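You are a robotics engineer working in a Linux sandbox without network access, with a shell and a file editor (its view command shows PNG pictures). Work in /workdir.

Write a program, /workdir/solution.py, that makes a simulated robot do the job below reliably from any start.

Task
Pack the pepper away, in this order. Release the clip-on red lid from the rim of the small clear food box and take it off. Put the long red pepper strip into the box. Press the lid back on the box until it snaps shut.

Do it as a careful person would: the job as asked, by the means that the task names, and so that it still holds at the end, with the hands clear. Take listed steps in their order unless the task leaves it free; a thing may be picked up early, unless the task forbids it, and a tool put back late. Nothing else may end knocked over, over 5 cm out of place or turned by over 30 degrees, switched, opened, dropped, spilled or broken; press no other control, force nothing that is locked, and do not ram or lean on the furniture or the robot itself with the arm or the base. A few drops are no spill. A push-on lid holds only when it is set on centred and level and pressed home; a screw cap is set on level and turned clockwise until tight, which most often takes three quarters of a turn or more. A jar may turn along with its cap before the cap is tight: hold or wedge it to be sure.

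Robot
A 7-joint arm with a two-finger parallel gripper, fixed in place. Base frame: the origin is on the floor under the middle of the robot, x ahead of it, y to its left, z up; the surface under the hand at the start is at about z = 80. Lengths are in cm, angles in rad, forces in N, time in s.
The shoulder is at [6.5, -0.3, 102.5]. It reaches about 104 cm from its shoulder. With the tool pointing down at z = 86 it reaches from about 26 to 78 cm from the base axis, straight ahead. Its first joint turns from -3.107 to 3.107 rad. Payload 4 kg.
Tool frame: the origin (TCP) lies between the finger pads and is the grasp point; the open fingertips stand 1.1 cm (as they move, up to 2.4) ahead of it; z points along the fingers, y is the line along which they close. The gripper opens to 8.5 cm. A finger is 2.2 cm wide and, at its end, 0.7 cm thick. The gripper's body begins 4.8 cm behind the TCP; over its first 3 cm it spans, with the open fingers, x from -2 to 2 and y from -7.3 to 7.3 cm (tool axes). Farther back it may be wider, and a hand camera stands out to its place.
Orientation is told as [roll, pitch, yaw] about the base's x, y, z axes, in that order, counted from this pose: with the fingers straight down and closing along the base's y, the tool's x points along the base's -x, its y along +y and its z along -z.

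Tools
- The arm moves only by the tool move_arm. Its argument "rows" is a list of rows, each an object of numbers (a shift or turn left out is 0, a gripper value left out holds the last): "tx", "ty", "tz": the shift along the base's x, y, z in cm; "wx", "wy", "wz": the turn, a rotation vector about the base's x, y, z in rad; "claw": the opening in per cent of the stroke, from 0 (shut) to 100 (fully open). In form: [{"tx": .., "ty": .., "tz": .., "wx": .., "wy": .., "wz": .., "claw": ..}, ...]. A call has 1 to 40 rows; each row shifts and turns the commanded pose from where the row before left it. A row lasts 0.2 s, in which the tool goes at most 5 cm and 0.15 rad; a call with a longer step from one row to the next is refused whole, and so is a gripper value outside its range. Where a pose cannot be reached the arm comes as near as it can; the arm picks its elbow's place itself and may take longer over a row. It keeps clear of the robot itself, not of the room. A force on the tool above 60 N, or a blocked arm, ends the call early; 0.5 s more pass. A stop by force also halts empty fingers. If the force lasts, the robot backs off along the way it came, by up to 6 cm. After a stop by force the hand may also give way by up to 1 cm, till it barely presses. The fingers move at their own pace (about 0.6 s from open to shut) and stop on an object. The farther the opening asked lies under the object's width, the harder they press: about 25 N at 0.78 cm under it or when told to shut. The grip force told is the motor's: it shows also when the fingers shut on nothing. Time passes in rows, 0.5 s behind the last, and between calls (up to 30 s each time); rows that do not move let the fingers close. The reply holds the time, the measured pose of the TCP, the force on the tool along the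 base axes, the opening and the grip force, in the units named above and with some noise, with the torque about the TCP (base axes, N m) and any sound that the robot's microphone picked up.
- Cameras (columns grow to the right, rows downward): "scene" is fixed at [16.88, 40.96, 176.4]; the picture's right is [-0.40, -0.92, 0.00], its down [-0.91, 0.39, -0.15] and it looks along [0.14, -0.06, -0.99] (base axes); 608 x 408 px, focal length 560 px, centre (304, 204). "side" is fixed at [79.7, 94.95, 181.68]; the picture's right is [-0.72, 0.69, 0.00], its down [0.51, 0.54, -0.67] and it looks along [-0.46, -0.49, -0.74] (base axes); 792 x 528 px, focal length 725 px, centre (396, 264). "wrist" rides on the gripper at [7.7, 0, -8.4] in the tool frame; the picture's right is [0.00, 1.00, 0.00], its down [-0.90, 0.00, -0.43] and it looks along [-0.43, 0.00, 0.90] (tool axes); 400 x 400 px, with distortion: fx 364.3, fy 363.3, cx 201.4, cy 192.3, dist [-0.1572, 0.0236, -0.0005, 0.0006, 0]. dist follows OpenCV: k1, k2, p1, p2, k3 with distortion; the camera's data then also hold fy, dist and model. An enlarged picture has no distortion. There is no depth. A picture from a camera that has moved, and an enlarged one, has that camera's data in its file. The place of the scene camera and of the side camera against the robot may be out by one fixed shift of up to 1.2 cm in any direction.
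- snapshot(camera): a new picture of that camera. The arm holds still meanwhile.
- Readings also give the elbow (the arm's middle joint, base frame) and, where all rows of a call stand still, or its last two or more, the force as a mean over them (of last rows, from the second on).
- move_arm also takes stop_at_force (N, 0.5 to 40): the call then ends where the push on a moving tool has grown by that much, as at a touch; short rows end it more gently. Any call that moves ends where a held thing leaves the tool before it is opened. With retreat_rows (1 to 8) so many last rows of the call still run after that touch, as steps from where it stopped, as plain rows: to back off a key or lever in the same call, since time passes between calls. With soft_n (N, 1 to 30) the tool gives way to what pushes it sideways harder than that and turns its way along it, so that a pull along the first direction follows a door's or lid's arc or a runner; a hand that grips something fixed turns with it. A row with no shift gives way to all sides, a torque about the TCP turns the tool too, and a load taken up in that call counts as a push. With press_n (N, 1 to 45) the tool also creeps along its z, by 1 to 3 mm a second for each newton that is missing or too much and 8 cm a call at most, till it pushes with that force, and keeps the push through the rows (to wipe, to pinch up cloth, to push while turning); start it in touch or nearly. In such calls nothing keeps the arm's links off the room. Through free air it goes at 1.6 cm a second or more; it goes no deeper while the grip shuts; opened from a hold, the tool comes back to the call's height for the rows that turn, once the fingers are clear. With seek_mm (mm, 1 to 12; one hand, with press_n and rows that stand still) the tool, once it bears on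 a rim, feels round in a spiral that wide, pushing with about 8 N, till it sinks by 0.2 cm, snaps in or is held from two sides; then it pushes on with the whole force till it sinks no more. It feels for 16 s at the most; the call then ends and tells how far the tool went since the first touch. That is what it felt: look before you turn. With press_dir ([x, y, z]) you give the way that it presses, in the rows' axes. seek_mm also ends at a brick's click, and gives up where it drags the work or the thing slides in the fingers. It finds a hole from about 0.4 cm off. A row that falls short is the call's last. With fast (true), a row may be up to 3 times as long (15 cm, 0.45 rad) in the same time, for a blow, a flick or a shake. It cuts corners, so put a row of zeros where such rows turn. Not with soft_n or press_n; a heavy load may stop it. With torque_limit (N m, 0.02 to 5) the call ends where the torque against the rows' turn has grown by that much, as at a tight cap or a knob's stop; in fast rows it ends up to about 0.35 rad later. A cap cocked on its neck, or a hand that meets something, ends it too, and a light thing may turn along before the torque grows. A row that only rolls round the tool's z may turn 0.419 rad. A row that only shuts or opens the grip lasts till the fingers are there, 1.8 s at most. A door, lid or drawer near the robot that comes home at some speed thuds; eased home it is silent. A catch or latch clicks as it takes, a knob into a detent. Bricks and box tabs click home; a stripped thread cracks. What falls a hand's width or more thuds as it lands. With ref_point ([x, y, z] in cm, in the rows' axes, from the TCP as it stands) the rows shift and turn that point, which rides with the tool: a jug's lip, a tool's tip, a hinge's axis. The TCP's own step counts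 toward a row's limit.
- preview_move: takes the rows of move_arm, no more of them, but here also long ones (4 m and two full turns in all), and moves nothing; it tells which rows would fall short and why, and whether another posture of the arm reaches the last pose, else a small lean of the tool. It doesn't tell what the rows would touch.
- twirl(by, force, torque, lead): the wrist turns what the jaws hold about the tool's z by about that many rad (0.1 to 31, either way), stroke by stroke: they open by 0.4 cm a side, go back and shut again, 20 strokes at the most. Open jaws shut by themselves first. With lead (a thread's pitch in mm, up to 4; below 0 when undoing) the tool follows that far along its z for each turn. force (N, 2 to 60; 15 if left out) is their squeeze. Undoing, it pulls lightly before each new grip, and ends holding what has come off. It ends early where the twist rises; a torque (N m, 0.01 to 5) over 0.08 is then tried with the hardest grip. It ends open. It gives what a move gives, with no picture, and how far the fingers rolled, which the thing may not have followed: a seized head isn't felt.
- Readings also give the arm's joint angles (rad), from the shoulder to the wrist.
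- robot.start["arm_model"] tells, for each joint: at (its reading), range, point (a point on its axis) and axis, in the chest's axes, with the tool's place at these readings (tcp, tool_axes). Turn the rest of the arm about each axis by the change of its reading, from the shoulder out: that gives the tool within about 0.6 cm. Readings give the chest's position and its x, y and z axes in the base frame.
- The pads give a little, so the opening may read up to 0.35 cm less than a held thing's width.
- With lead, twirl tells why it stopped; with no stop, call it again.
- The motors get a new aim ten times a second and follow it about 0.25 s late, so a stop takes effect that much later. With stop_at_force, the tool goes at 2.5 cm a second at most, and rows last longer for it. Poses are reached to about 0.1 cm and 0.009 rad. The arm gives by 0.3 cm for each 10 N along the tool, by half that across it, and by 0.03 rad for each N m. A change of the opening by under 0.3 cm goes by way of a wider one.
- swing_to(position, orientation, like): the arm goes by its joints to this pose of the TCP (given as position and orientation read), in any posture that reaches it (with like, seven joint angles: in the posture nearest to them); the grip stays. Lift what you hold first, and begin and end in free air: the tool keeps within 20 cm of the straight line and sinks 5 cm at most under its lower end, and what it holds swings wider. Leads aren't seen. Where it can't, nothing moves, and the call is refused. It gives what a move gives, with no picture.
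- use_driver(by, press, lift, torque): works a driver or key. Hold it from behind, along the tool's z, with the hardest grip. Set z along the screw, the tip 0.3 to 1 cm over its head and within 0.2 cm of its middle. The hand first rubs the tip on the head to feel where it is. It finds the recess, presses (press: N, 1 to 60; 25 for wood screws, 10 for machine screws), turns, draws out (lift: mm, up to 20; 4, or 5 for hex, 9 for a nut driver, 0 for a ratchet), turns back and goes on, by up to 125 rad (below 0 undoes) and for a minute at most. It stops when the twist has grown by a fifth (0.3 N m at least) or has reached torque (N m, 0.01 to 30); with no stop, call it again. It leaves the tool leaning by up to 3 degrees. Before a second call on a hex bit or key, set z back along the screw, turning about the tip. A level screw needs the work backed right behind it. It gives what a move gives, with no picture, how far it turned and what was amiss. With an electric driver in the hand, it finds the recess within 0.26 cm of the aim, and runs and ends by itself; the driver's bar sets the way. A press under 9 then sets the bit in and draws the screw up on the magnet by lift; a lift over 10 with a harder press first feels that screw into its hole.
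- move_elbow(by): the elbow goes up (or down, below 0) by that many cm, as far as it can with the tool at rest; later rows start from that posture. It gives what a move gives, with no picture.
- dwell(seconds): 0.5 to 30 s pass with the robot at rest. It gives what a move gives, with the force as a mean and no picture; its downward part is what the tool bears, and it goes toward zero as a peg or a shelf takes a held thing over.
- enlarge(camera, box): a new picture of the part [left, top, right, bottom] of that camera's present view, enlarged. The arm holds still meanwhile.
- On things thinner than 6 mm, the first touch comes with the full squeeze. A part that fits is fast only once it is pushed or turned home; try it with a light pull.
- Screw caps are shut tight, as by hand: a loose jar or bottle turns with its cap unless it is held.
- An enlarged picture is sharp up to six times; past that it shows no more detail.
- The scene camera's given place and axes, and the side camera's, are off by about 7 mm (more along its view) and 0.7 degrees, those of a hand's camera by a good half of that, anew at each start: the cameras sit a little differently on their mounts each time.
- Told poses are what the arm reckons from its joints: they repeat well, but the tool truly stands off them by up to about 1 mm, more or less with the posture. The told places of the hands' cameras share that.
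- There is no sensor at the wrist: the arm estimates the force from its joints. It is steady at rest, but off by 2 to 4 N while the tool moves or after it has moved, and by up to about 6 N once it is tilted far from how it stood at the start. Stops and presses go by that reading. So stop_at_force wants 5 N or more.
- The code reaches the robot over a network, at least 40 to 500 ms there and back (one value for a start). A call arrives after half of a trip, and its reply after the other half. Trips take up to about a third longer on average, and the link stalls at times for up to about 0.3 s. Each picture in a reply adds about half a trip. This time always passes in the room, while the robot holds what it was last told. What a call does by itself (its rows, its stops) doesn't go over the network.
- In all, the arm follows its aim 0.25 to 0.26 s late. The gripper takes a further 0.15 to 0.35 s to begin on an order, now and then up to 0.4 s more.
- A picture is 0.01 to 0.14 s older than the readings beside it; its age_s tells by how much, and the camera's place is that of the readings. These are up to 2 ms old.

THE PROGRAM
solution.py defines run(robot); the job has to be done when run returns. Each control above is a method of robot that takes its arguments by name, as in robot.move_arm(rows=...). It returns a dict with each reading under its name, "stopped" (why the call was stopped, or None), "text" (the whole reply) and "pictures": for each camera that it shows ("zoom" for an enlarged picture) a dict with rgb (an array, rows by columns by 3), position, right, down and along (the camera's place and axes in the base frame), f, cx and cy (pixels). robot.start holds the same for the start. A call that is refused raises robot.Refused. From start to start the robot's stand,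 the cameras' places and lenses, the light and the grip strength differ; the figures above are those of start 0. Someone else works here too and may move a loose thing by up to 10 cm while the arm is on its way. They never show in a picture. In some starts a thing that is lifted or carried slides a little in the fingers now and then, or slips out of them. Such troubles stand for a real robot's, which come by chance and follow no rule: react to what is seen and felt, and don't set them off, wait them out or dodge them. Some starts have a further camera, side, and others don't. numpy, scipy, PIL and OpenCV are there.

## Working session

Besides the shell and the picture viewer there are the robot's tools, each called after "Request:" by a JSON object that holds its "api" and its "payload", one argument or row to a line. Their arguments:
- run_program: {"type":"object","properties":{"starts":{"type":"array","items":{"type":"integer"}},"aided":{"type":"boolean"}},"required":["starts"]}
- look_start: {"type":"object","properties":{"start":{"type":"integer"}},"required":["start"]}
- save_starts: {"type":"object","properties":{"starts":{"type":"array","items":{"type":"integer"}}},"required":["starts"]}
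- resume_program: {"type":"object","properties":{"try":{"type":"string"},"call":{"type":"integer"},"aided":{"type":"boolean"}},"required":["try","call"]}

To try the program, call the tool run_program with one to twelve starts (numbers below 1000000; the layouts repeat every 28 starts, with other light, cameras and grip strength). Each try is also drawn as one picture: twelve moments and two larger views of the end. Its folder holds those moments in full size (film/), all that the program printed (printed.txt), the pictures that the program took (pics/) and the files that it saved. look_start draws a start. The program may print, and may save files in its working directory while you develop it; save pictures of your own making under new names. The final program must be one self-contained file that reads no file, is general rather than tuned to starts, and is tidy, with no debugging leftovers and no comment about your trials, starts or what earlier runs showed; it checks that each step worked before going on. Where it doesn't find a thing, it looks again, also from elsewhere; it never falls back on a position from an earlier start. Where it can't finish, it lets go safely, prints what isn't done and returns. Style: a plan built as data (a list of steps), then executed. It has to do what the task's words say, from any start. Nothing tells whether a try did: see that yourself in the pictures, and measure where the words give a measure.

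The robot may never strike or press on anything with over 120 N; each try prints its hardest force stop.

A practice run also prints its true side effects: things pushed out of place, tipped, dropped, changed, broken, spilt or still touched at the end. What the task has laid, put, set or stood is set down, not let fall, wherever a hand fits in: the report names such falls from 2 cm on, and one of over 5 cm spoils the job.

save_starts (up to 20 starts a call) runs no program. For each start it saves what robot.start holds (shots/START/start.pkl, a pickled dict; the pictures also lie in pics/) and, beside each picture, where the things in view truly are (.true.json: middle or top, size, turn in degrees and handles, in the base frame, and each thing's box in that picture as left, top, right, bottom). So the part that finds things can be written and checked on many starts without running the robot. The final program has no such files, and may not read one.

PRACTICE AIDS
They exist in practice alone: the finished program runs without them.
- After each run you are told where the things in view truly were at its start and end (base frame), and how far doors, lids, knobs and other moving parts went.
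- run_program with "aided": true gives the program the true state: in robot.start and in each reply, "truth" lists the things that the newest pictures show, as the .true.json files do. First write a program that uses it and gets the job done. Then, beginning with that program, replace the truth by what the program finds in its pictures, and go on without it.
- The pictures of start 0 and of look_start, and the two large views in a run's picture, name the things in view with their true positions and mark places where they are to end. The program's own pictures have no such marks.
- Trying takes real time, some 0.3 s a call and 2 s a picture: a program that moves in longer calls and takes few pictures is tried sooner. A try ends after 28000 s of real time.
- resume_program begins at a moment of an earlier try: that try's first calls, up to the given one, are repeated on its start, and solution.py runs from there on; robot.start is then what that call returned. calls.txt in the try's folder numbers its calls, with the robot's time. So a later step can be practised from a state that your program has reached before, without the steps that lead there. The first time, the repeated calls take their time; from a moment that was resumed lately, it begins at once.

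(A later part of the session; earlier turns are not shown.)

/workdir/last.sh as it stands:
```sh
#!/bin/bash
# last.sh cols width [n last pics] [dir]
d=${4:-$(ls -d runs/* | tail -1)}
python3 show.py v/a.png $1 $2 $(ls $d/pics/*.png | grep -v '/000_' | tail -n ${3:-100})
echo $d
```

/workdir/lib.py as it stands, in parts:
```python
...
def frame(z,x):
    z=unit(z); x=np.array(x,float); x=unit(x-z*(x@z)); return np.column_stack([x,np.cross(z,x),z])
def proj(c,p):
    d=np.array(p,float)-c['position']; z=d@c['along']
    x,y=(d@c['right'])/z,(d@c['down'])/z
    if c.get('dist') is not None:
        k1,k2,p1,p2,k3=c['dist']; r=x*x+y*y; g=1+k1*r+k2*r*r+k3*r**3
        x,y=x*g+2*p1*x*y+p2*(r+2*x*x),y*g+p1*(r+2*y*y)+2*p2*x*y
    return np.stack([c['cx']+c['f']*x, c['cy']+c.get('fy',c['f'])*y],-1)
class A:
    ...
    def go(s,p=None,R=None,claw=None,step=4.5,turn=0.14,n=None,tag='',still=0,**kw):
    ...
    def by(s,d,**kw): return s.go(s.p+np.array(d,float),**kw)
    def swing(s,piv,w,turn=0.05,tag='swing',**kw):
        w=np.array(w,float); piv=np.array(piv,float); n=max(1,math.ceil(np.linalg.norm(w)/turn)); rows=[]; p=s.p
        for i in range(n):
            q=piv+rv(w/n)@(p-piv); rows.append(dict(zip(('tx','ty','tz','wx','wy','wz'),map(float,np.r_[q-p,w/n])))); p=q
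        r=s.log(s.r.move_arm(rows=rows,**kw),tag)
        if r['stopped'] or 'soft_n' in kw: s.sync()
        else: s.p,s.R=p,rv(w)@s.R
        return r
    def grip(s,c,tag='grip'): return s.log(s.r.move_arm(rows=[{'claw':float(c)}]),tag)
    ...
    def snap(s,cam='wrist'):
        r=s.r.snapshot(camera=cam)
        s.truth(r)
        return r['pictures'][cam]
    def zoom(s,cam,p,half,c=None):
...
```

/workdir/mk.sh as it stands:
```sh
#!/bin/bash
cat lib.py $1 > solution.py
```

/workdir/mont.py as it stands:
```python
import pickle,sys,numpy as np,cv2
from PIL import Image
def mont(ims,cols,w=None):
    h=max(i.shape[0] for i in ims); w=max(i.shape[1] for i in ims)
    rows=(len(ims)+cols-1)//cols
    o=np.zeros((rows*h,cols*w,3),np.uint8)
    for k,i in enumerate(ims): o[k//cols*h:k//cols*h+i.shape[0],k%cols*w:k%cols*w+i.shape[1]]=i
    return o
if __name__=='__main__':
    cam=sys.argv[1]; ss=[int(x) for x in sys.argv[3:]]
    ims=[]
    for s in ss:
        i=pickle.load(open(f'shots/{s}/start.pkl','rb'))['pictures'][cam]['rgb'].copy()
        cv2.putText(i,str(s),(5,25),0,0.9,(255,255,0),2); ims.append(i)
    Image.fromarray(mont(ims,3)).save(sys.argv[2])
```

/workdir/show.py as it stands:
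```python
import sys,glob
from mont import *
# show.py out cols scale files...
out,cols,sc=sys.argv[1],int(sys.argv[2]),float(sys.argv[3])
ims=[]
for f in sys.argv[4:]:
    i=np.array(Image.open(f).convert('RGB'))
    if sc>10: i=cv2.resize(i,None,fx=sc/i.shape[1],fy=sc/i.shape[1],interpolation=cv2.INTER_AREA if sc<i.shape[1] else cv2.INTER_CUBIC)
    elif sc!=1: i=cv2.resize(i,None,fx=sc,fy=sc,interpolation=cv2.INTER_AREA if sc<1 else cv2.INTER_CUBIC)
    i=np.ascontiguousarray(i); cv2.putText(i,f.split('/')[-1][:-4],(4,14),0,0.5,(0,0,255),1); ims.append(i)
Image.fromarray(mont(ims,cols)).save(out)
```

Request:
{"api": "resume_program", "payload": {
  "try": "005_start3",
  "call": 13,
  "aided": true
}}

```text
start 3: the program ran to its end; ended at 41 s after 19 calls; force stops 0; side effects: food box/cap is still touched; picture: runs/010_start3/film.png
truly, at the start (base frame, cm): food box middle [44.0, 27.0, 83.0], turned -90.0 degrees; pepper strip middle [63.1, 1.0, 81.2], turned -90.0 degrees; kitchen timer dial middle [57.5, -32.5, 84.8], turned to 0.0 degrees (shut 0.0, open 355.0); carrot piece middle [63.0, -11.0, 81.8], turned -90.0 degrees; kitchen timer middle [57.5, -32.5, 81.7], turned -80.0 degrees; chopping board middle [68.0, -4.9, 80.2], turned -90.0 degrees
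truly, at the end (base frame, cm): food box middle [44.2, 27.1, 84.0], turned -90.0 degrees; pepper strip middle [63.1, 1.0, 81.2], turned -90.0 degrees; lid middle [44.1, 26.7, 86.8], turned -90.0 degrees; utensil drawer middle [46.3, 11.6, 70.2], slid to 0.0 (shut 0.0, open 33.0); minced chicken middle [63.4, 25.2, 82.0]; mince cup middle [65.7, 23.4, 83.8], turned -72.0 degrees; chicken morsel middle [66.7, 28.2, 82.1]; chopping board middle [68.0, -4.9, 80.2], turned -90.0 degrees; carrot piece middle [63.0, -11.0, 81.8], turned -90.0 degrees; starch cup middle [78.8, 23.6, 83.8], turned -99.0 degrees; stove knob middle [70.3, 42.0, 84.0], turned to 0.0 degrees (shut 0.0, open 170.0); gas can lever middle [71.2, 48.7, 85.4], slid to 0.0 (shut 0.0, open 2.4)
truly, parts that move: kitchen timer dial turns from 0 (shut) to 355 (open) degrees: 0 at the start, 0 to 0 on the way, 0 at the end; utensil drawer slides from 0 (shut) to 330 (open) mm: 0 at the start, 0 to 0 on the way, 0 at the end; stove knob turns from 0 (shut) to 170 (open) degrees: 0 at the start, 0 to 0 on the way, 0 at the end; gas can lever slides from 0 (shut) to 24 (open) mm: 0 at the start, 0 to 0 on the way, 0 at the end
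 t=23.4 p [43.99, 10.98, 97.02] o [0.0, -0.96, 1.572] F [0.6, -1.1, 2.0] T [-0.01, 0.03, 0.3] w 4.39 0.1 
 t=26.4 p [44.03, 10.97, 97.02] o [-1.227, 0.002, 3.14] F [0.2, -1.3, 2.7] T [-0.4, -0.06, 0.41] w 4.39 0.1 
 t=28.1 p [44.04, 12.97, 87.57] o [-1.227, -0.002, 3.138] F [-0.2, -2.6, 1.7] T [-0.03, -0.15, 0.35] w 4.39 0.0 
       food box [44.0, 27.0, 83.0] y-90.0 t0  | lid [44.0, 27.0, 85.9] y-90.0 t0 
 t=30.9 p [44.05, 17.28, 86.03] o [-1.227, 0.0, 3.14] F [0.0, -3.0, 1.7] T [-0.08, -0.4, 0.21] w 4.39 0.0 
       food box [44.0, 27.0, 83.0] y-90.0 t0  | lid [44.0, 27.0, 85.9] y-90.0 t0 
       food box [44.0, 27.0, 83.0] y-90.0 t0  | lid [44.0, 27.0, 85.9] y-90.0 t0 
grip t=33.0 p [44.04, 17.27, 86.08] o [-1.227, 0.0, 3.138] F [0.1, -1.5, 3.6] T [-0.03, -0.34, 0.29] w 2.9 40.8  mean force: [0.05, -1.77, 2.74]
       food box [44.0, 27.0, 83.1] y-90.0 t0  | lid [44.0, 27.0, 86.0] y-90.0 t0 
swing t=35.0 p [44.04, 17.41, 86.25] o [-1.122, 0.002, 3.138] F [-0.6, -0.6, 4.2] T [0.4, -0.09, 0.19] w 2.97 41.0 
       food box [44.0, 26.9, 83.0] y-90.0 t0  | lid [44.0, 26.9, 85.9] y-90.0 t0 
swing t=36.9 p [44.06, 17.46, 86.47] o [-0.998, 0.002, 3.137] F [0.1, -2.5, 3.6] T [0.59, -0.14, 0.32] w 2.9 41.5 
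       food box [44.0, 26.8, 83.1] y-90.0 t0  | lid [44.0, 26.8, 86.0] y-90.0 t0 
swing t=38.9 p [44.14, 17.23, 87.08] o [-0.864, 0.005, 3.135] F [-0.2, -7.8, 15.4] T [0.11, 0.19, 0.24] w 2.08 40.4 
       food box [44.2, 27.0, 84.0] y-90.0 t8  | lid [44.2, 26.6, 86.9] y-90.0 t8 
swing t=40.8 p [44.14, 17.47, 87.42] o [-0.753, 0.005, 3.136] F [-2.6, -6.9, 22.0] T [0.15, 0.21, -0.02] w 1.82 40.5 
       food box [44.1, 27.1, 84.0] y-90.0 t8  | lid [44.1, 26.7, 86.8] y-90.0 t8 
       food box [44.2, 27.1, 84.0] y-90.0 t8  | lid [44.1, 26.7, 86.8] y-90.0 t8
```

```bash
cd /workdir; ./last.sh 5 380 10
```

```text
runs/010_start3
```

View /workdir/v/a.png

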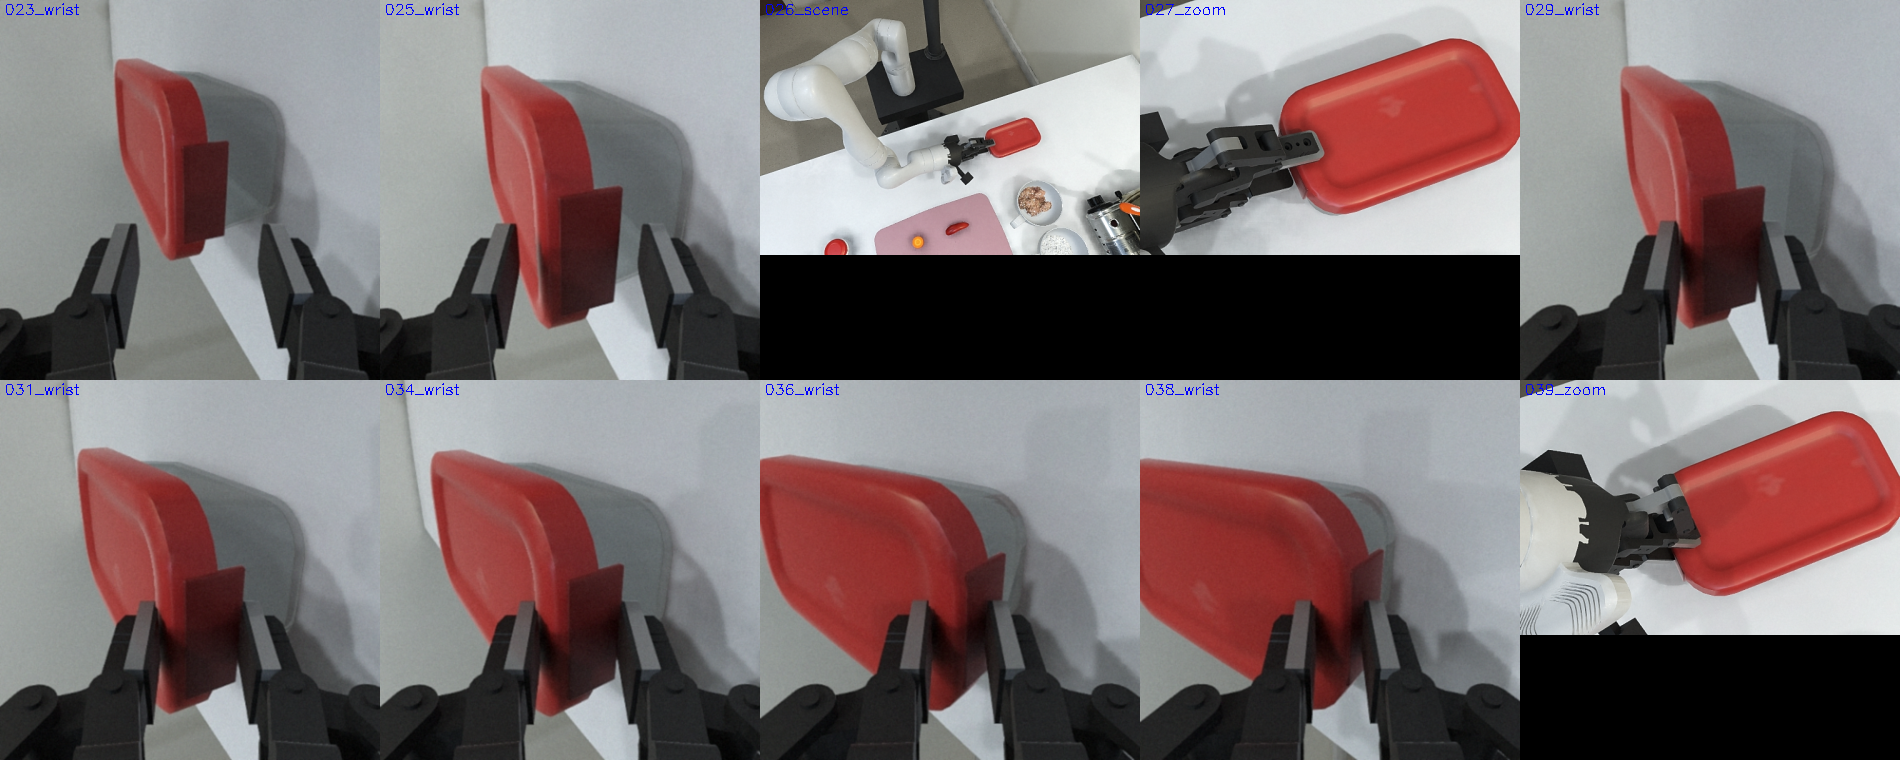

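```bash
cd /workdir; python3 - <<'E'
import json,glob
from mont import *
ims=[]
for s in range(40):
  for cam in('side','wrist'):
    T=json.load(open(f'shots/{s}/pics/000_{cam}.true.json'))['things']
    L=[t for t in T if t['name']=='lid' and 'box' in t]; B=[t for t in T if t['name']=='food box' and 'box' in t]
    if not L or cam=='wrist': continue
    d=pickle.load(open(f'shots/{s}/start.pkl','rb'))['pictures'][cam]
    v=np.array(L[0]['centre'])-d['position']; v/=np.linalg.norm(v); y=np.radians(L[0]['yaw'])
    if abs(v[0]*np.cos(y)+v[1]*np.sin(y))<0.62: continue
    l,t,r,b=L[0]['box']; cx,cy=(l+r)//2,(t+b)//2+8
    im=np.pad(d['rgb'],((100,100),(100,100),(0,0)))[cy+30:cy+170,cx+30:cx+170]
    im=cv2.resize(im,None,fx=3,fy=3,interpolation=cv2.INTER_NEAREST)
    for X,c in((L,(0,255,0)),(B,(0,0,255))):
        if X:
            l,t,r,b=X[0]['box']; cv2.rectangle(im,((l-cx+70)*3,(t-cy+70)*3),((r-cx+70)*3+2,(b-cy+70)*3+2),c,1)
    cv2.putText(im,str(s),(5,20),0,0.7,(255,255,0),2); ims.append(im)
print(len(ims)); Image.fromarray(mont(ims[:8],4)).save('v/a.png')
E
```

```text
12
```

View /workdir/v/a.png

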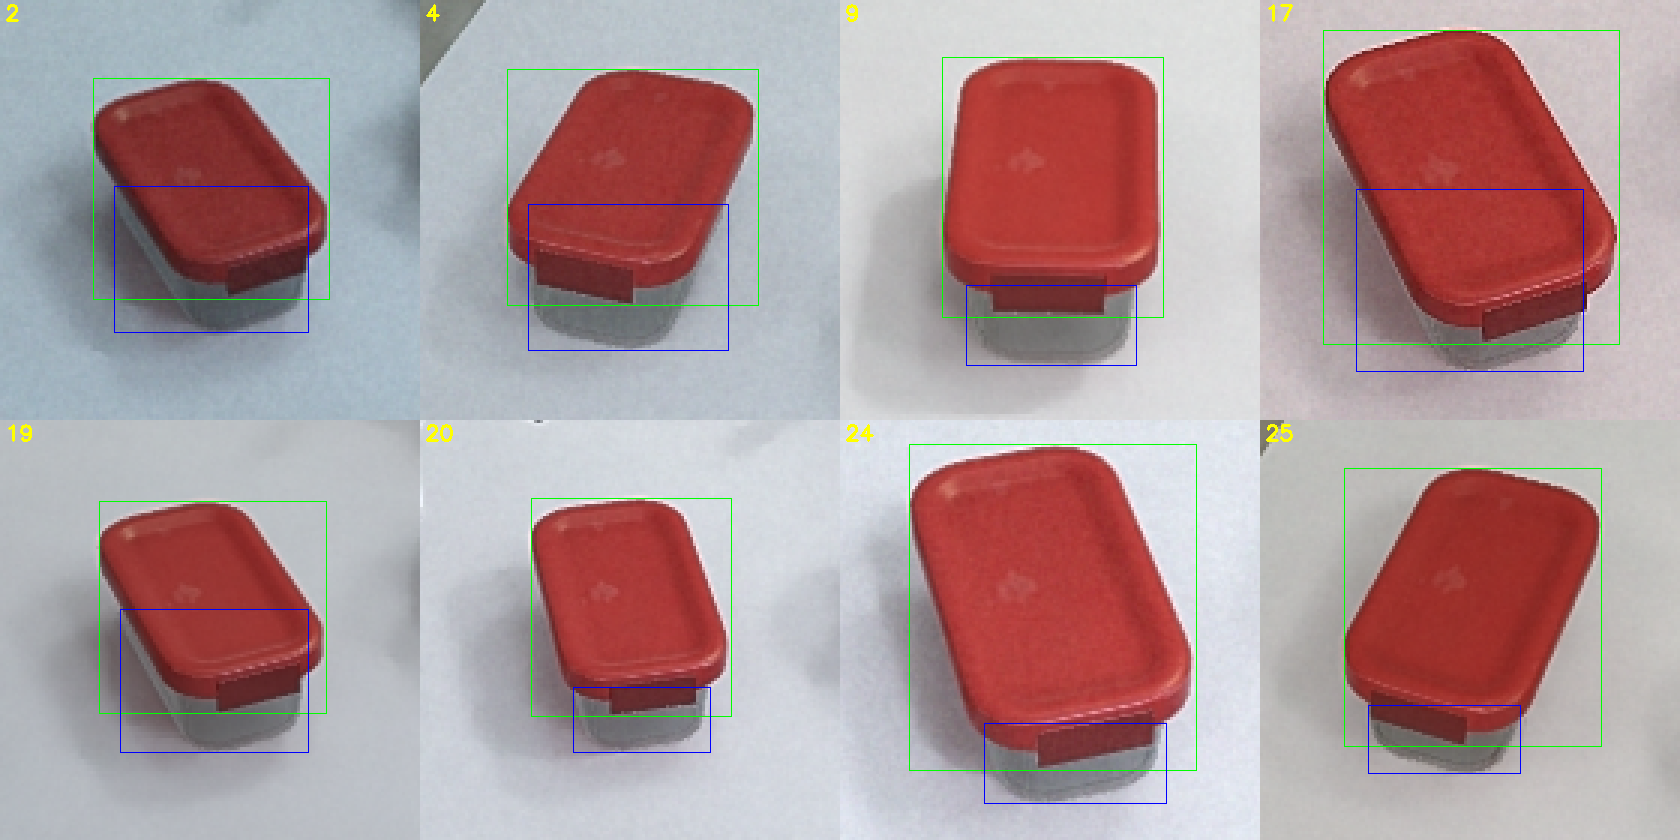

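```bash
cd /workdir; cat > e7.py <<'E'
def run(robot):
    a=A(robot)
    R=frame([0,0,-1],[0,-1,0])
    a.go([44,14,95],claw=72)
    a.go([44,15.5,92],R)
    a.go([44,16.5,85.9],R,step=1.5)
    a.go([44,27-9.55,85.9],R,step=0.2)
    a.snap(); 
    a.grip(0)
    a.snap(); 
    for i in range(5):
        a.swing([44,18.4,86.15],[-0.12,0,0],turn=0.02)
        a.snap()
    a.zoom('scene',[44,22,86],70)
E
./mk.sh e7.py; sed -i 's/^echo $d//' last.sh
```

```text
(no output)
```

Request:
{"api": "resume_program", "payload": {
  "try": "005_start3",
  "call": 13,
  "aided": true
}}

```text
start 3: the program ran to its end; ended at 40 s after 19 calls; force stops 0; side effects: none; picture: runs/011_start3/film.png
truly, at the start (base frame, cm): food box middle [44.0, 27.0, 83.0], turned -90.0 degrees; pepper strip middle [63.1, 1.0, 81.2], turned -90.0 degrees; kitchen timer dial middle [57.5, -32.5, 84.8], turned to 0.0 degrees (shut 0.0, open 355.0); carrot piece middle [63.0, -11.0, 81.8], turned -90.0 degrees; kitchen timer middle [57.5, -32.5, 81.7], turned -80.0 degrees; chopping board middle [68.0, -4.9, 80.2], turned -90.0 degrees
truly, at the end (base frame, cm): food box middle [44.0, 27.5, 83.0], turned -90.0 degrees; pepper strip middle [63.1, 1.0, 81.2], turned -90.0 degrees; lid middle [44.0, 27.5, 85.9], turned -90.0 degrees; utensil drawer middle [46.3, 11.6, 70.2], slid to 0.0 (shut 0.0, open 33.0); minced chicken middle [63.4, 25.2, 82.0]; mince cup middle [65.7, 23.4, 83.8], turned -72.0 degrees; chicken morsel middle [66.7, 28.2, 82.1]; chopping board middle [68.0, -4.9, 80.2], turned -90.0 degrees; carrot piece middle [63.0, -11.0, 81.8], turned -90.0 degrees; starch cup middle [78.8, 23.6, 83.8], turned -99.0 degrees; stove knob middle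 [70.3, 42.0, 84.0], turned to 0.0 degrees (shut 0.0, open 170.0); gas can lever middle [71.2, 48.7, 85.4], slid to 0.0 (shut 0.0, open 2.4)
truly, parts that move: kitchen timer dial turns from 0 (shut) to 355 (open) degrees: 0 at the start, 0 to 0 on the way, 0 at the end; utensil drawer slides from 0 (shut) to 330 (open) mm: 0 at the start, 0 to 0 on the way, 0 at the end; stove knob turns from 0 (shut) to 170 (open) degrees: 0 at the start, 0 to 0 on the way, 0 at the end; gas can lever slides from 0 (shut) to 24 (open) mm: 0 at the start, 0 to 0 on the way, 0 at the end
 t=23.2 p [44.01, 13.98, 95.01] o [0.0, -0.96, 1.574] F [0.4, -1.0, 2.0] T [-0.05, 0.04, 0.25] w 6.11 0.1 
 t=25.2 p [44.02, 15.41, 92.01] o [-0.007, 0.004, 1.571] F [1.0, -0.3, -0.3] T [0.02, 0.09, -0.03] w 6.11 0.1 
 t=26.8 p [43.96, 16.43, 85.85] o [-0.005, 0.005, 1.571] F [0.1, -0.2, 0.2] T [0.31, 0.05, 0.1] w 6.11 0.0 
 t=28.4 p [44.04, 17.4, 85.91] o [-0.005, 0.005, 1.572] F [0.2, -1.7, -0.2] T [0.38, -0.11, 0.1] w 6.11 0.1 
       food box [44.0, 27.0, 83.0] y-90.0 t0  | lid [44.0, 27.0, 85.9] y-90.0 t0 
grip t=29.9 p [44.04, 17.38, 85.9] o [-0.005, 0.005, 1.571] F [-0.2, -1.7, -0.1] T [0.42, -0.14, 0.14] w 0.0 30.5  mean force: [0.01, -1.5, -0.17]
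       food box [44.0, 27.0, 83.0] y-90.0 t0  | lid [44.0, 27.0, 85.9] y-90.0 t0 
swing t=31.8 p [44.01, 17.36, 85.99] o [-0.002, 0.124, 1.569] F [1.8, 0.8, -0.3] T [0.12, 0.07, 0.02] w 0.0 30.3 
       food box [44.0, 27.1, 83.0] y-90.0 t0  | lid [44.0, 27.1, 85.9] y-90.0 t0 
swing t=33.8 p [43.99, 17.36, 86.16] o [-0.005, 0.244, 1.567] F [-1.6, -1.1, -1.0] T [0.2, -0.38, 0.06] w 0.0 30.5 
       food box [44.0, 27.2, 83.0] y-90.0 t0  | lid [44.0, 27.2, 85.9] y-90.0 t0 
swing t=35.7 p [44.02, 17.41, 86.27] o [-0.003, 0.363, 1.571] F [-0.4, 0.3, -1.0] T [-0.1, -0.19, -0.04] w 0.0 30.5 
       food box [44.0, 27.2, 83.0] y-90.0 t0  | lid [44.0, 27.2, 85.9] y-90.0 t0 
swing t=37.6 p [44.0, 17.39, 86.33] o [-0.009, 0.485, 1.567] F [-0.7, -1.0, -1.7] T [0.0, -0.1, 0.11] w 0.0 30.9 
       food box [44.0, 27.4, 83.0] y-90.0 t0  | lid [44.0, 27.4, 85.9] y-90.0 t0 
swing t=39.6 p [44.0, 17.45, 86.47] o [-0.009, 0.611, 1.567] F [1.3, -1.7, -1.7] T [0.22, 0.02, -0.24] w 0.0 30.5 
       food box [44.0, 27.5, 83.0] y-90.0 t0  | lid [44.0, 27.5, 85.9] y-90.0 t0 
       food box [44.0, 27.5, 83.0] y-90.0 t0  | lid [44.0, 27.5, 85.9] y-90.0 t0
```

```bash
cd /workdir; ./last.sh 5 380 10
```

```text
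(no output)
```

View /workdir/v/a.png

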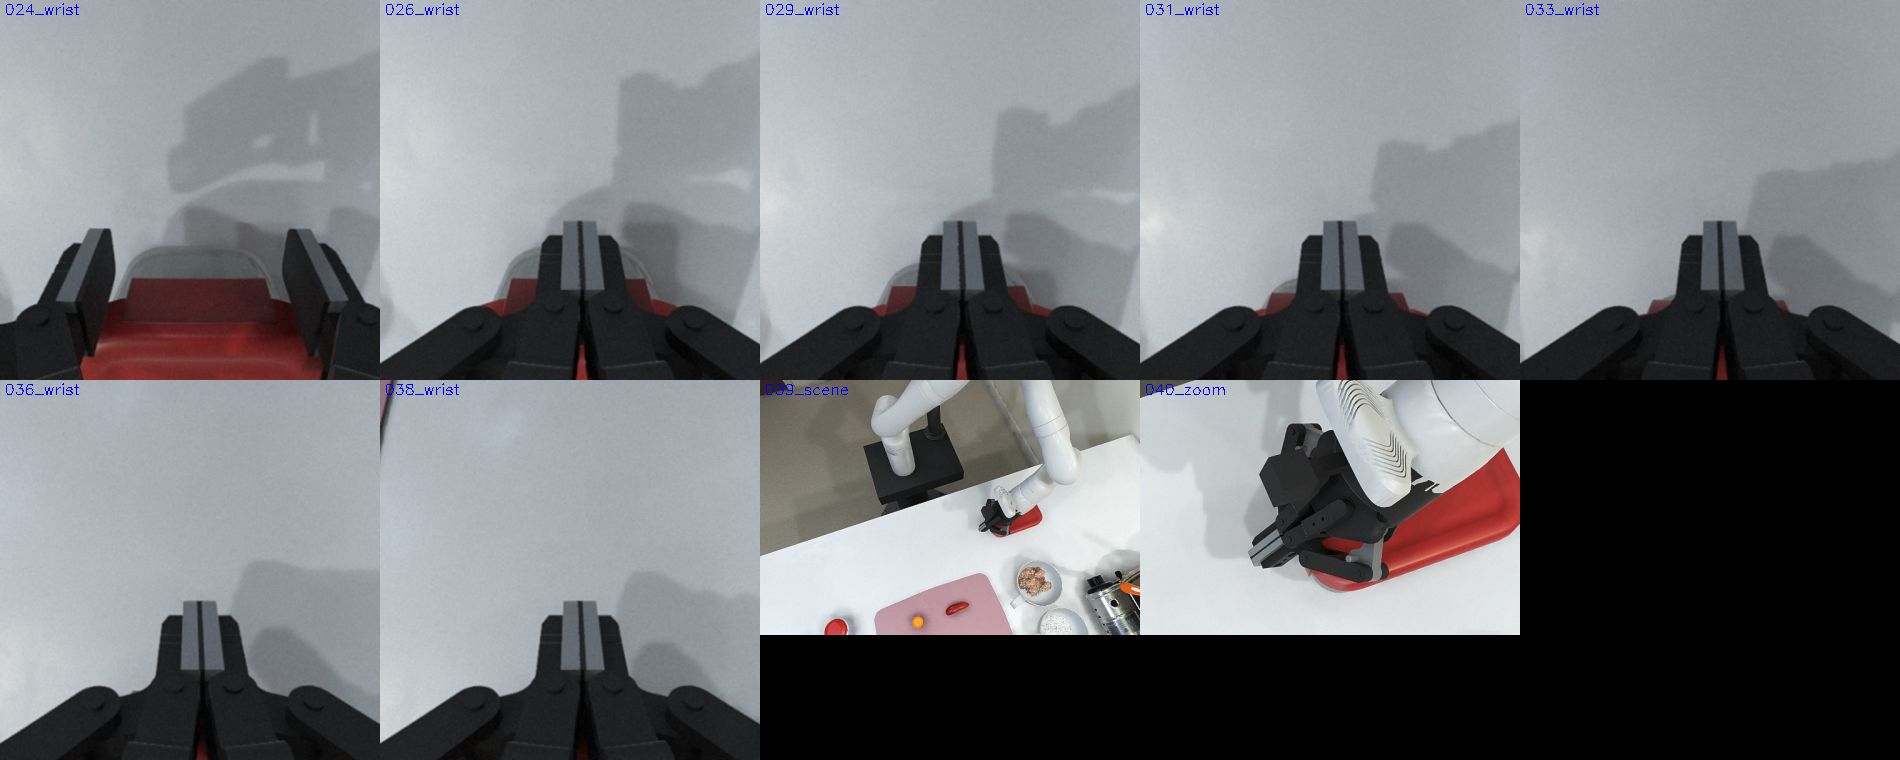

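```bash
cd /workdir; cat > e7.py <<'E'
def run(robot):
    a=A(robot)
    a.grip(65)
    a.by([0,0.6,0],step=0.1)
    a.snap(); 
    a.grip(0)
    a.snap(); 
    for i in range(5):
        a.swing([44,18.8,86.15],[-0.12,0,0],turn=0.02)
        a.snap()
E
./mk.sh e7.py; sed -n 16,19p runs/011_start3/calls.txt
```

```text
16 26.8 s move_arm
17 28.4 s move_arm
18 28.5 s snapshot
19 29.9 s move_arm
```

Request:
{"api": "resume_program", "payload": {
  "try": "011_start3",
  "call": 17,
  "aided": true
}}

```text
start 3: the program ran to its end; ended at 43 s after 15 calls; force stops 0; side effects: food box/cap is still touched; picture: runs/012_start3/film.png
truly, at the start (base frame, cm): food box middle [44.0, 27.0, 83.0], turned -90.0 degrees; pepper strip middle [63.1, 1.0, 81.2], turned -90.0 degrees; kitchen timer dial middle [57.5, -32.5, 84.8], turned to 0.0 degrees (shut 0.0, open 355.0); carrot piece middle [63.0, -11.0, 81.8], turned -90.0 degrees; kitchen timer middle [57.5, -32.5, 81.7], turned -80.0 degrees; chopping board middle [68.0, -4.9, 80.2], turned -90.0 degrees
truly, at the end (base frame, cm): food box middle [44.0, 27.3, 83.0], turned -90.0 degrees; pepper strip middle [63.1, 1.0, 81.2], turned -90.0 degrees; lid middle [44.0, 27.3, 85.9], turned -90.0 degrees; utensil drawer middle [46.3, 11.6, 70.2], slid to 0.0 (shut 0.0, open 33.0); minced chicken middle [63.4, 25.2, 82.0]; mince cup middle [65.7, 23.4, 83.8], turned -72.0 degrees; chicken morsel middle [66.7, 28.2, 82.1]; chopping board middle [68.0, -4.9, 80.2], turned -90.0 degrees; carrot piece middle [63.0, -11.0, 81.8], turned -90.0 degrees; stove knob middle [70.3, 42.0, 84.0], turned to 0.0 degrees (shut 0.0, open 170.0); starch cup middle [78.8, 23.6, 83.8], turned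 -99.0 degrees; gas can lever middle [71.2, 48.7, 85.4], slid to 0.0 (shut 0.0, open 2.4)
truly, parts that move: kitchen timer dial turns from 0 (shut) to 355 (open) degrees: 0 at the start, 0 to 0 on the way, 0 at the end; utensil drawer slides from 0 (shut) to 330 (open) mm: 0 at the start, 0 to 0 on the way, 0 at the end; stove knob turns from 0 (shut) to 170 (open) degrees: 0 at the start, 0 to 0 on the way, 0 at the end; gas can lever slides from 0 (shut) to 24 (open) mm: 0 at the start, 0 to 0 on the way, 0 at the end
grip t=29.4 p [44.02, 17.39, 85.91] o [-0.005, 0.005, 1.571] F [0.0, -1.5, -0.2] T [0.39, -0.13, 0.15] w 5.51 0.0  mean force: [0.1, -1.58, -0.22]
 t=31.4 p [43.97, 18.0, 85.95] o [-0.005, 0.005, 1.573] F [0.0, -1.5, -0.6] T [0.44, -0.34, 0.07] w 5.51 0.0 
       food box [44.0, 27.0, 83.0] y-90.0 t0  | lid [44.0, 27.0, 85.9] y-90.0 t0 
grip t=33.5 p [43.98, 17.99, 85.95] o [-0.005, 0.004, 1.573] F [0.2, -1.5, 2.4] T [0.45, -0.25, 0.02] w 5.02 40.7  mean force: [0.11, -1.36, 1.24]
       food box [44.0, 27.0, 83.0] y-90.0 t0  | lid [44.0, 27.0, 85.9] y-90.0 t0 
swing t=35.4 p [44.01, 18.13, 86.21] o [-0.009, 0.098, 1.564] F [1.7, -0.2, 3.1] T [0.76, 0.13, -0.11] w 5.02 40.5 
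       food box [44.0, 27.0, 83.1] y-90.0 t1  | lid [44.0, 27.1, 86.0] y-90.0 t1 
swing t=37.3 p [44.03, 18.05, 86.33] o [-0.007, 0.218, 1.567] F [0.0, -0.3, 1.9] T [0.65, -0.11, -0.03] w 5.02 41.1 
       food box [44.0, 27.0, 83.1] y-90.0 t1  | lid [44.0, 27.1, 86.0] y-90.0 t1 
swing t=39.3 p [44.0, 17.97, 86.31] o [-0.004, 0.352, 1.569] F [-0.3, -2.0, 0.9] T [0.55, 0.05, -0.13] w 4.95 40.1 
       food box [44.0, 27.1, 83.0] y-90.0 t0  | lid [44.0, 27.1, 85.9] y-90.0 t0 
swing t=41.2 p [43.97, 18.01, 86.47] o [-0.007, 0.479, 1.567] F [1.1, 0.3, 0.2] T [0.11, 0.09, -0.35] w 4.95 40.1 
       food box [44.0, 27.2, 83.0] y-90.0 t0  | lid [44.0, 27.2, 85.9] y-90.0 t0 
swing t=43.1 p [43.97, 18.04, 86.61] o [-0.004, 0.601, 1.565] F [0.3, -2.5, 2.3] T [0.31, 0.08, -0.11] w 4.95 40.2 
       food box [44.0, 27.3, 83.0] y-90.0 t0  | lid [44.0, 27.3, 85.9] y-90.0 t0
```

```bash
cd /workdir; ./last.sh 4 380 7
```

```text
(no output)
```

View /workdir/v/a.png

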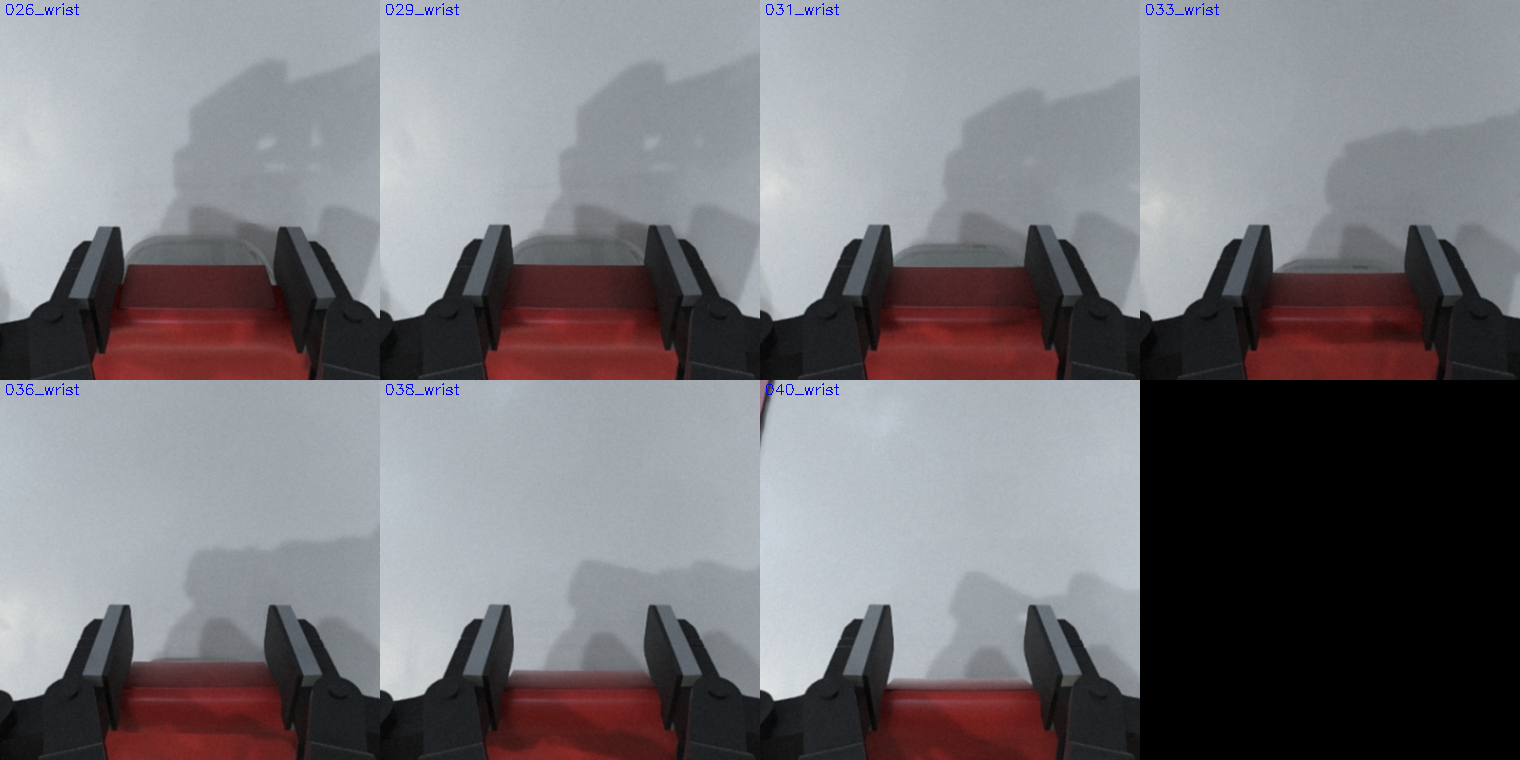

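```bash
cd /workdir; cat > e8.py <<'E'
def run(robot):
    a=A(robot)
    th=math.radians(62)
    R=frame([0,math.sin(th),-math.cos(th)],[0,0,1])
    a.go([44,11,100],claw=100)
    a.go([44,11,100],frame([0,0,-1],[0,-1,0]))
    r=a.go([44,11,100],frame([0,0,-1],[1,0,0]))
    r=a.go([44,11,100],frame([0,0,-1],[0,1,0]))
    r=a.go([44,11,100],R); print(r['joint angles'])
    a.go([44,14,86],R,step=2)
    a.go([44,14,82.55],R,step=0.5,stop_at_force=8)
    a.snap()
    a.go([44,18.5,82.55],R,step=0.5,stop_at_force=8)
    a.snap(); a.zoom('side',[44,20,83],90)
    a.go([44,27-5.8,82.55],R,step=0.3,stop_at_force=8)
    a.snap(); a.zoom('side',[44,20,83],90)
    a.grip(0)
    a.snap(); a.zoom('side',[44,20,83],90)
E
./mk.sh e8.py
```

```text
(no output)
```

Request:
{"api": "resume_program", "payload": {
  "try": "005_start3",
  "call": 13,
  "aided": true
}}

```text
start 3: the program ran to its end; ended at 46 s after 18 calls; force stops 0; side effects: food box is still touched; picture: runs/013_start3/film.png
truly, at the start (base frame, cm): food box middle [44.0, 27.0, 83.0], turned -90.0 degrees; pepper strip middle [63.1, 1.0, 81.2], turned -90.0 degrees; kitchen timer dial middle [57.5, -32.5, 84.8], turned to 0.0 degrees (shut 0.0, open 355.0); carrot piece middle [63.0, -11.0, 81.8], turned -90.0 degrees; kitchen timer middle [57.5, -32.5, 81.7], turned -80.0 degrees; chopping board middle [68.0, -4.9, 80.2], turned -90.0 degrees
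truly, at the end (base frame, cm): food box middle [43.9, 27.2, 83.0], turned -90.0 degrees; pepper strip middle [63.1, 1.0, 81.2], turned -90.0 degrees; lid middle [43.9, 27.2, 85.9], turned -90.0 degrees; utensil drawer middle [46.3, 11.6, 70.2], slid to 0.0 (shut 0.0, open 33.0); minced chicken middle [63.4, 25.2, 82.0]; mince cup middle [65.7, 23.4, 83.8], turned -72.0 degrees; chicken morsel middle [66.7, 28.2, 82.1]; stove knob middle [70.3, 42.0, 84.0], turned to 0.0 degrees (shut 0.0, open 170.0); starch cup middle [78.8, 23.6, 83.8], turned -99.0 degrees; chopping board middle [68.0, -4.9, 80.2], turned -90.0 degrees; carrot piece middle [63.0, -11.0, 81.8], turned -90.0 degrees; gas can lever middle [71.2, 48.7, 85.4], slid to 0.0 (shut 0.0, open 2.4); gas can cover middle [83.5, 41.0, 86.7], turned to -0.0 degrees (shut 0.0, open 108.0)
truly, parts that move: kitchen timer dial turns from 0 (shut) to 355 (open) degrees: 0 at the start, 0 to 0 on the way, 0 at the end; utensil drawer slides from 0 (shut) to 330 (open) mm: 0 at the start, 0 to 0 on the way, 0 at the end; stove knob turns from 0 (shut) to 170 (open) degrees: 0 at the start, 0 to 0 on the way, 0 at the end; gas can lever slides from 0 (shut) to 24 (open) mm: 0 at the start, 0 to 0 on the way, 0 at the end; gas can cover turns from 0 (shut) to 108 (open) degrees: -0 at the start, -0 to -0 on the way, -0 at the end
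 t=23.4 p [43.99, 10.96, 100.01] o [0.0, -0.96, 1.572] F [0.5, -1.1, 2.1] T [-0.02, 0.03, 0.32] w 8.51 0.1 
 t=25.4 p [44.06, 10.92, 100.09] o [-0.004, 0.0, 1.565] F [0.1, -0.3, 0.1] T [0.13, -0.01, -0.01] w 8.51 0.1 
 t=28.4 p [44.03, 10.97, 100.0] o [-0.007, 0.007, -3.138] F [-0.4, -1.2, 0.7] T [0.19, -0.16, 0.09] w 8.51 0.0 
 t=31.4 p [44.03, 10.92, 100.0] o [-0.002, 0.005, -1.569] F [1.2, -0.5, -0.9] T [0.31, 0.03, 0.07] w 8.51 0.0 
 t=33.7 p [44.0, 10.96, 100.03] o [-0.002, 1.087, -1.566] F [-2.6, -1.8, 1.4] T [-0.06, -0.26, -0.08] w 8.51 0.0 
[-0.845, 0.639, -0.641, 1.895, -0.737, 1.182, 2.278]
 t=36.0 p [44.03, 14.04, 86.03] o [-0.004, 1.087, -1.566] F [-0.1, -2.2, 3.2] T [-0.47, -0.04, 0.22] w 8.51 0.0 
 t=38.0 p [44.03, 14.05, 82.56] o [-0.004, 1.085, -1.566] F [0.1, -1.3, 2.2] T [-0.19, 0.01, 0.3] w 8.51 0.0 
       food box [44.0, 27.0, 83.0] y-90.0 t0  | lid [44.0, 27.0, 85.9] y-90.0 t0 
 t=40.6 p [44.0, 18.55, 82.54] o [-0.004, 1.085, -1.566] F [-0.8, -2.5, 1.3] T [-0.16, 0.09, 0.02] w 8.51 0.0 
       food box [44.0, 27.0, 83.0] y-90.0 t0  | lid [44.0, 27.0, 85.9] y-90.0 t0 
       food box [44.0, 27.0, 83.0] y-90.0 t0  | lid [44.0, 27.0, 85.9] y-90.0 t0 
 t=43.5 p [43.94, 21.2, 82.57] o [-0.004, 1.085, -1.566] F [0.4, -2.1, 2.7] T [-0.27, -0.04, 0.25] w 8.51 0.1 
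       food box [44.0, 27.0, 83.0] y-90.0 t0  | lid [44.0, 27.0, 85.9] y-90.0 t0 
       food box [44.0, 27.0, 83.0] y-90.0 t0  | lid [44.0, 27.0, 85.9] y-90.0 t0 
grip t=45.5 p [43.98, 21.25, 82.6] o [-0.004, 1.085, -1.567] F [0.7, -2.0, 2.4] T [-0.33, -0.11, 0.22] w 7.75 41.1  mean force: [0.46, -1.84, 2.91]
       food box [43.9, 27.2, 83.0] y-90.0 t0  | lid [43.9, 27.2, 85.9] y-90.0 t0 
       food box [43.9, 27.2, 83.0] y-90.0 t0  | lid [43.9, 27.2, 85.9] y-90.0 t0
```

```bash
cd /workdir; ./last.sh 4 450 8
```

```text
(no output)
```

View /workdir/v/a.png

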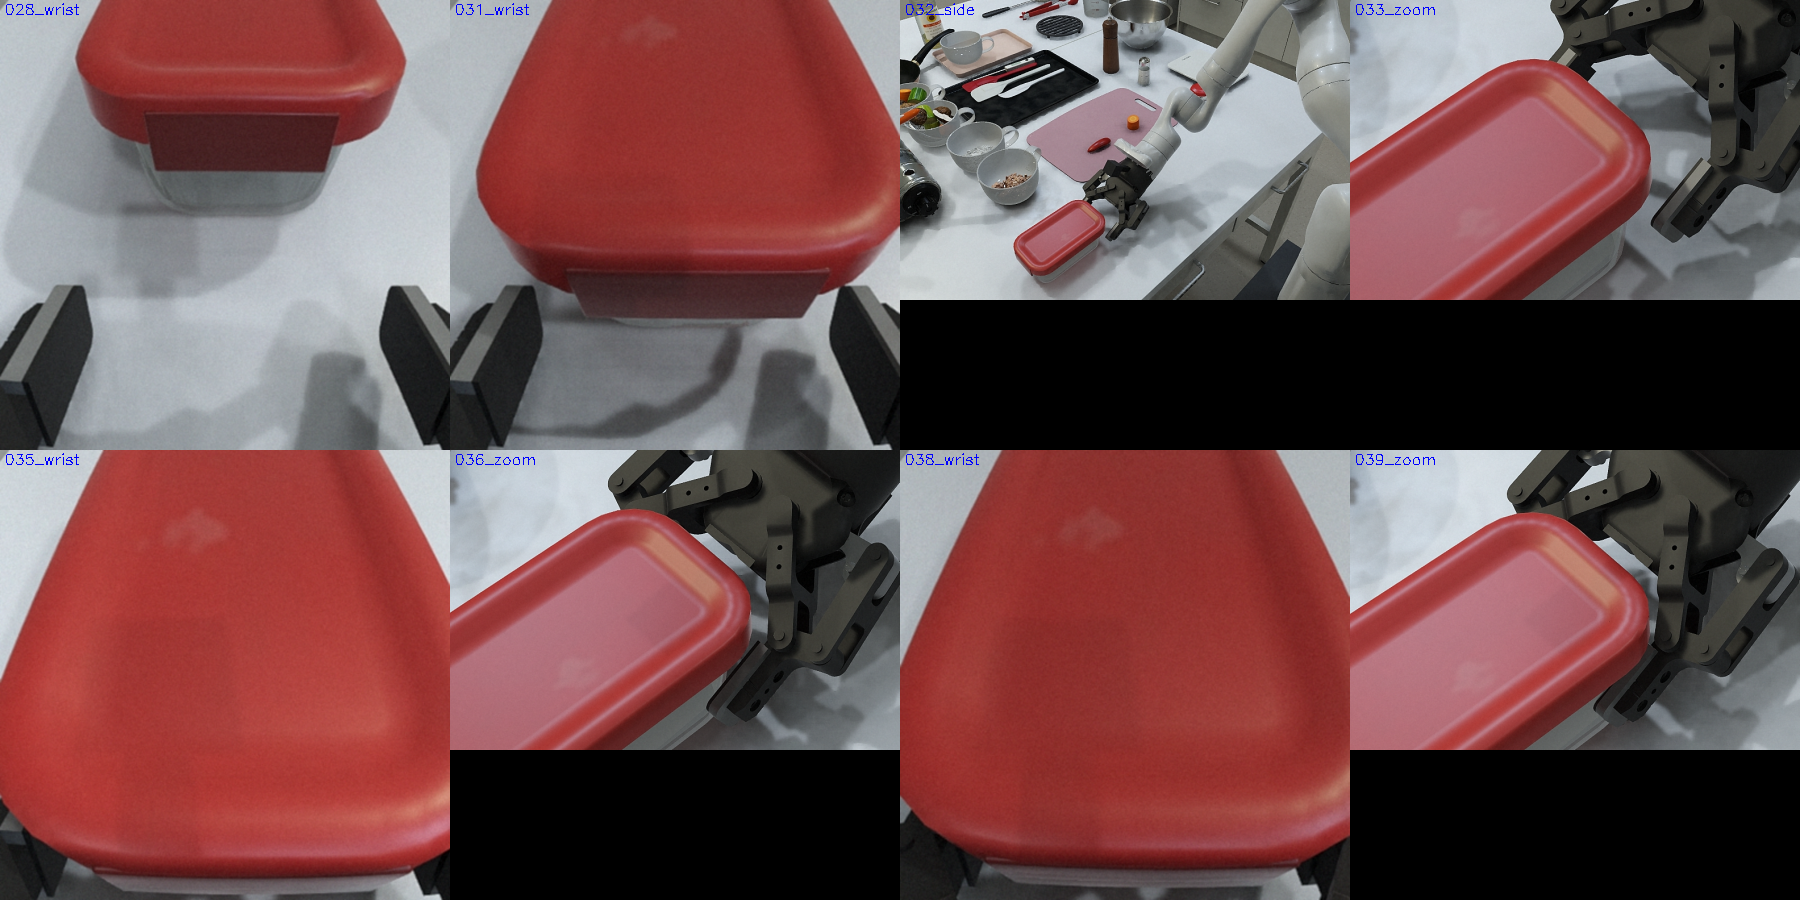

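```bash
cd /workdir; cat > e9.py <<'E'
def run(robot):
    a=A(robot)
    for i in range(8):
        a.swing([44,21.7,83.2],[-0.08,0,0],turn=0.02)
        a.zoom('side',[44,24,84],130)
E
./mk.sh e9.py; tail -3 runs/013_start3/calls.txt
```

```text
29 45.5 s move_arm
30 45.5 s snapshot
31 45.7 s enlarge
```

Request:
{"api": "resume_program", "payload": {
  "try": "013_start3",
  "call": 31,
  "aided": true
}}

```text
start 3: the program ran to its end; ended at 58 s after 17 calls; force stops 0; side effects: food box is still touched; food box/cap is still touched; picture: runs/014_start3/film.png
truly, at the start (base frame, cm): food box middle [44.0, 27.0, 83.0], turned -90.0 degrees; pepper strip middle [63.1, 1.0, 81.2], turned -90.0 degrees; kitchen timer dial middle [57.5, -32.5, 84.8], turned to 0.0 degrees (shut 0.0, open 355.0); carrot piece middle [63.0, -11.0, 81.8], turned -90.0 degrees; kitchen timer middle [57.5, -32.5, 81.7], turned -80.0 degrees; chopping board middle [68.0, -4.9, 80.2], turned -90.0 degrees
truly, at the end (base frame, cm): food box middle [44.1, 27.3, 83.1], turned -91.0 degrees; pepper strip middle [63.1, 1.0, 81.2], turned -90.0 degrees; lid middle [44.1, 27.4, 86.2], turned -91.0 degrees; utensil drawer middle [46.3, 11.6, 70.2], slid to 0.0 (shut 0.0, open 33.0); minced chicken middle [63.4, 25.2, 82.0]; mince cup middle [65.7, 23.4, 83.8], turned -72.0 degrees; chicken morsel middle [66.7, 28.2, 82.1]; stove knob middle [70.3, 42.0, 84.0], turned to 0.0 degrees (shut 0.0, open 170.0); starch cup middle [78.8, 23.6, 83.8], turned -99.0 degrees; chopping board middle [68.0, -4.9, 80.2], turned -90.0 degrees; carrot piece middle [63.0, -11.0, 81.8], turned -90.0 degrees; gas can lever middle [71.2, 48.7, 85.4], slid to 0.0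 (shut 0.0, open 2.4); gas can cover middle [83.5, 41.0, 86.7], turned to -0.0 degrees (shut 0.0, open 108.0)
truly, parts that move: kitchen timer dial turns from 0 (shut) to 355 (open) degrees: 0 at the start, 0 to 0 on the way, 0 at the end; utensil drawer slides from 0 (shut) to 330 (open) mm: 0 at the start, 0 to 0 on the way, 0 at the end; stove knob turns from 0 (shut) to 170 (open) degrees: 0 at the start, 0 to 0 on the way, 0 at the end; gas can lever slides from 0 (shut) to 24 (open) mm: 0 at the start, 0 to 0 on the way, 0 at the end; gas can cover turns from 0 (shut) to 108 (open) degrees: -0 at the start, -0 to -0 on the way, -0 at the end
swing t=47.2 p [44.01, 21.17, 82.65] o [-0.005, 1.011, -1.571] F [1.4, -1.6, 2.8] T [0.11, -0.05, 0.16] w 7.75 40.4 
       food box [44.0, 27.2, 83.0] y-91.0 t0  | lid [44.0, 27.2, 85.9] y-91.0 t0 
swing t=48.9 p [43.97, 21.16, 82.71] o [-0.005, 0.931, -1.573] F [-1.3, -1.0, 3.4] T [0.19, -0.22, -0.02] w 7.75 41.1 
       food box [44.0, 27.2, 83.0] y-91.0 t0  | lid [44.0, 27.2, 85.9] y-91.0 t0 
swing t=50.4 p [43.99, 21.09, 82.77] o [-0.007, 0.854, -1.575] F [-0.3, -1.4, 5.1] T [0.03, -0.14, 0.21] w 7.75 40.3 
       food box [44.0, 27.2, 83.0] y-91.0 t0  | lid [44.0, 27.2, 85.9] y-91.0 t0 
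swing t=52.0 p [43.98, 21.06, 82.84] o [-0.007, 0.768, -1.578] F [-0.5, -1.9, 4.0] T [0.1, -0.1, 0.15] w 7.75 40.6 
       food box [44.0, 27.2, 83.0] y-91.0 t0  | lid [44.0, 27.2, 85.9] y-91.0 t0 
swing t=53.5 p [44.0, 20.99, 82.91] o [-0.009, 0.69, -1.574] F [-1.7, -0.2, 4.1] T [-0.03, -0.22, 0.13] w 7.75 40.2 
       food box [44.0, 27.2, 83.0] y-91.0 t0  | lid [44.0, 27.2, 85.9] y-91.0 t0 
swing t=55.1 p [43.97, 20.97, 82.99] o [-0.009, 0.609, -1.576] F [-0.3, -1.5, 4.4] T [0.17, -0.03, 0.27] w 7.75 40.0  heard: pop
       food box [44.0, 27.2, 83.0] y-91.0 t0  | lid [44.0, 27.3, 86.0] y-91.0 t0 
swing t=56.6 p [44.01, 20.94, 83.06] o [-0.007, 0.537, -1.575] F [-1.5, -1.2, 5.7] T [0.51, -0.06, 0.21] w 7.75 40.7 
       food box [44.0, 27.2, 83.0] y-91.0 t0  | lid [44.0, 27.3, 86.3] y-91.0 t2 
swing t=58.2 p [44.1, 20.89, 83.14] o [-0.005, 0.456, -1.569] F [-1.6, -1.7, 4.9] T [0.65, -0.08, 0.15] w 7.72 39.3 
       food box [44.1, 27.3, 83.1] y-91.0 t0  | lid [44.1, 27.4, 86.3] y-91.0 t1
```

```bash
cd /workdir; ./last.sh 4 450 8
```

```text
(no output)
```

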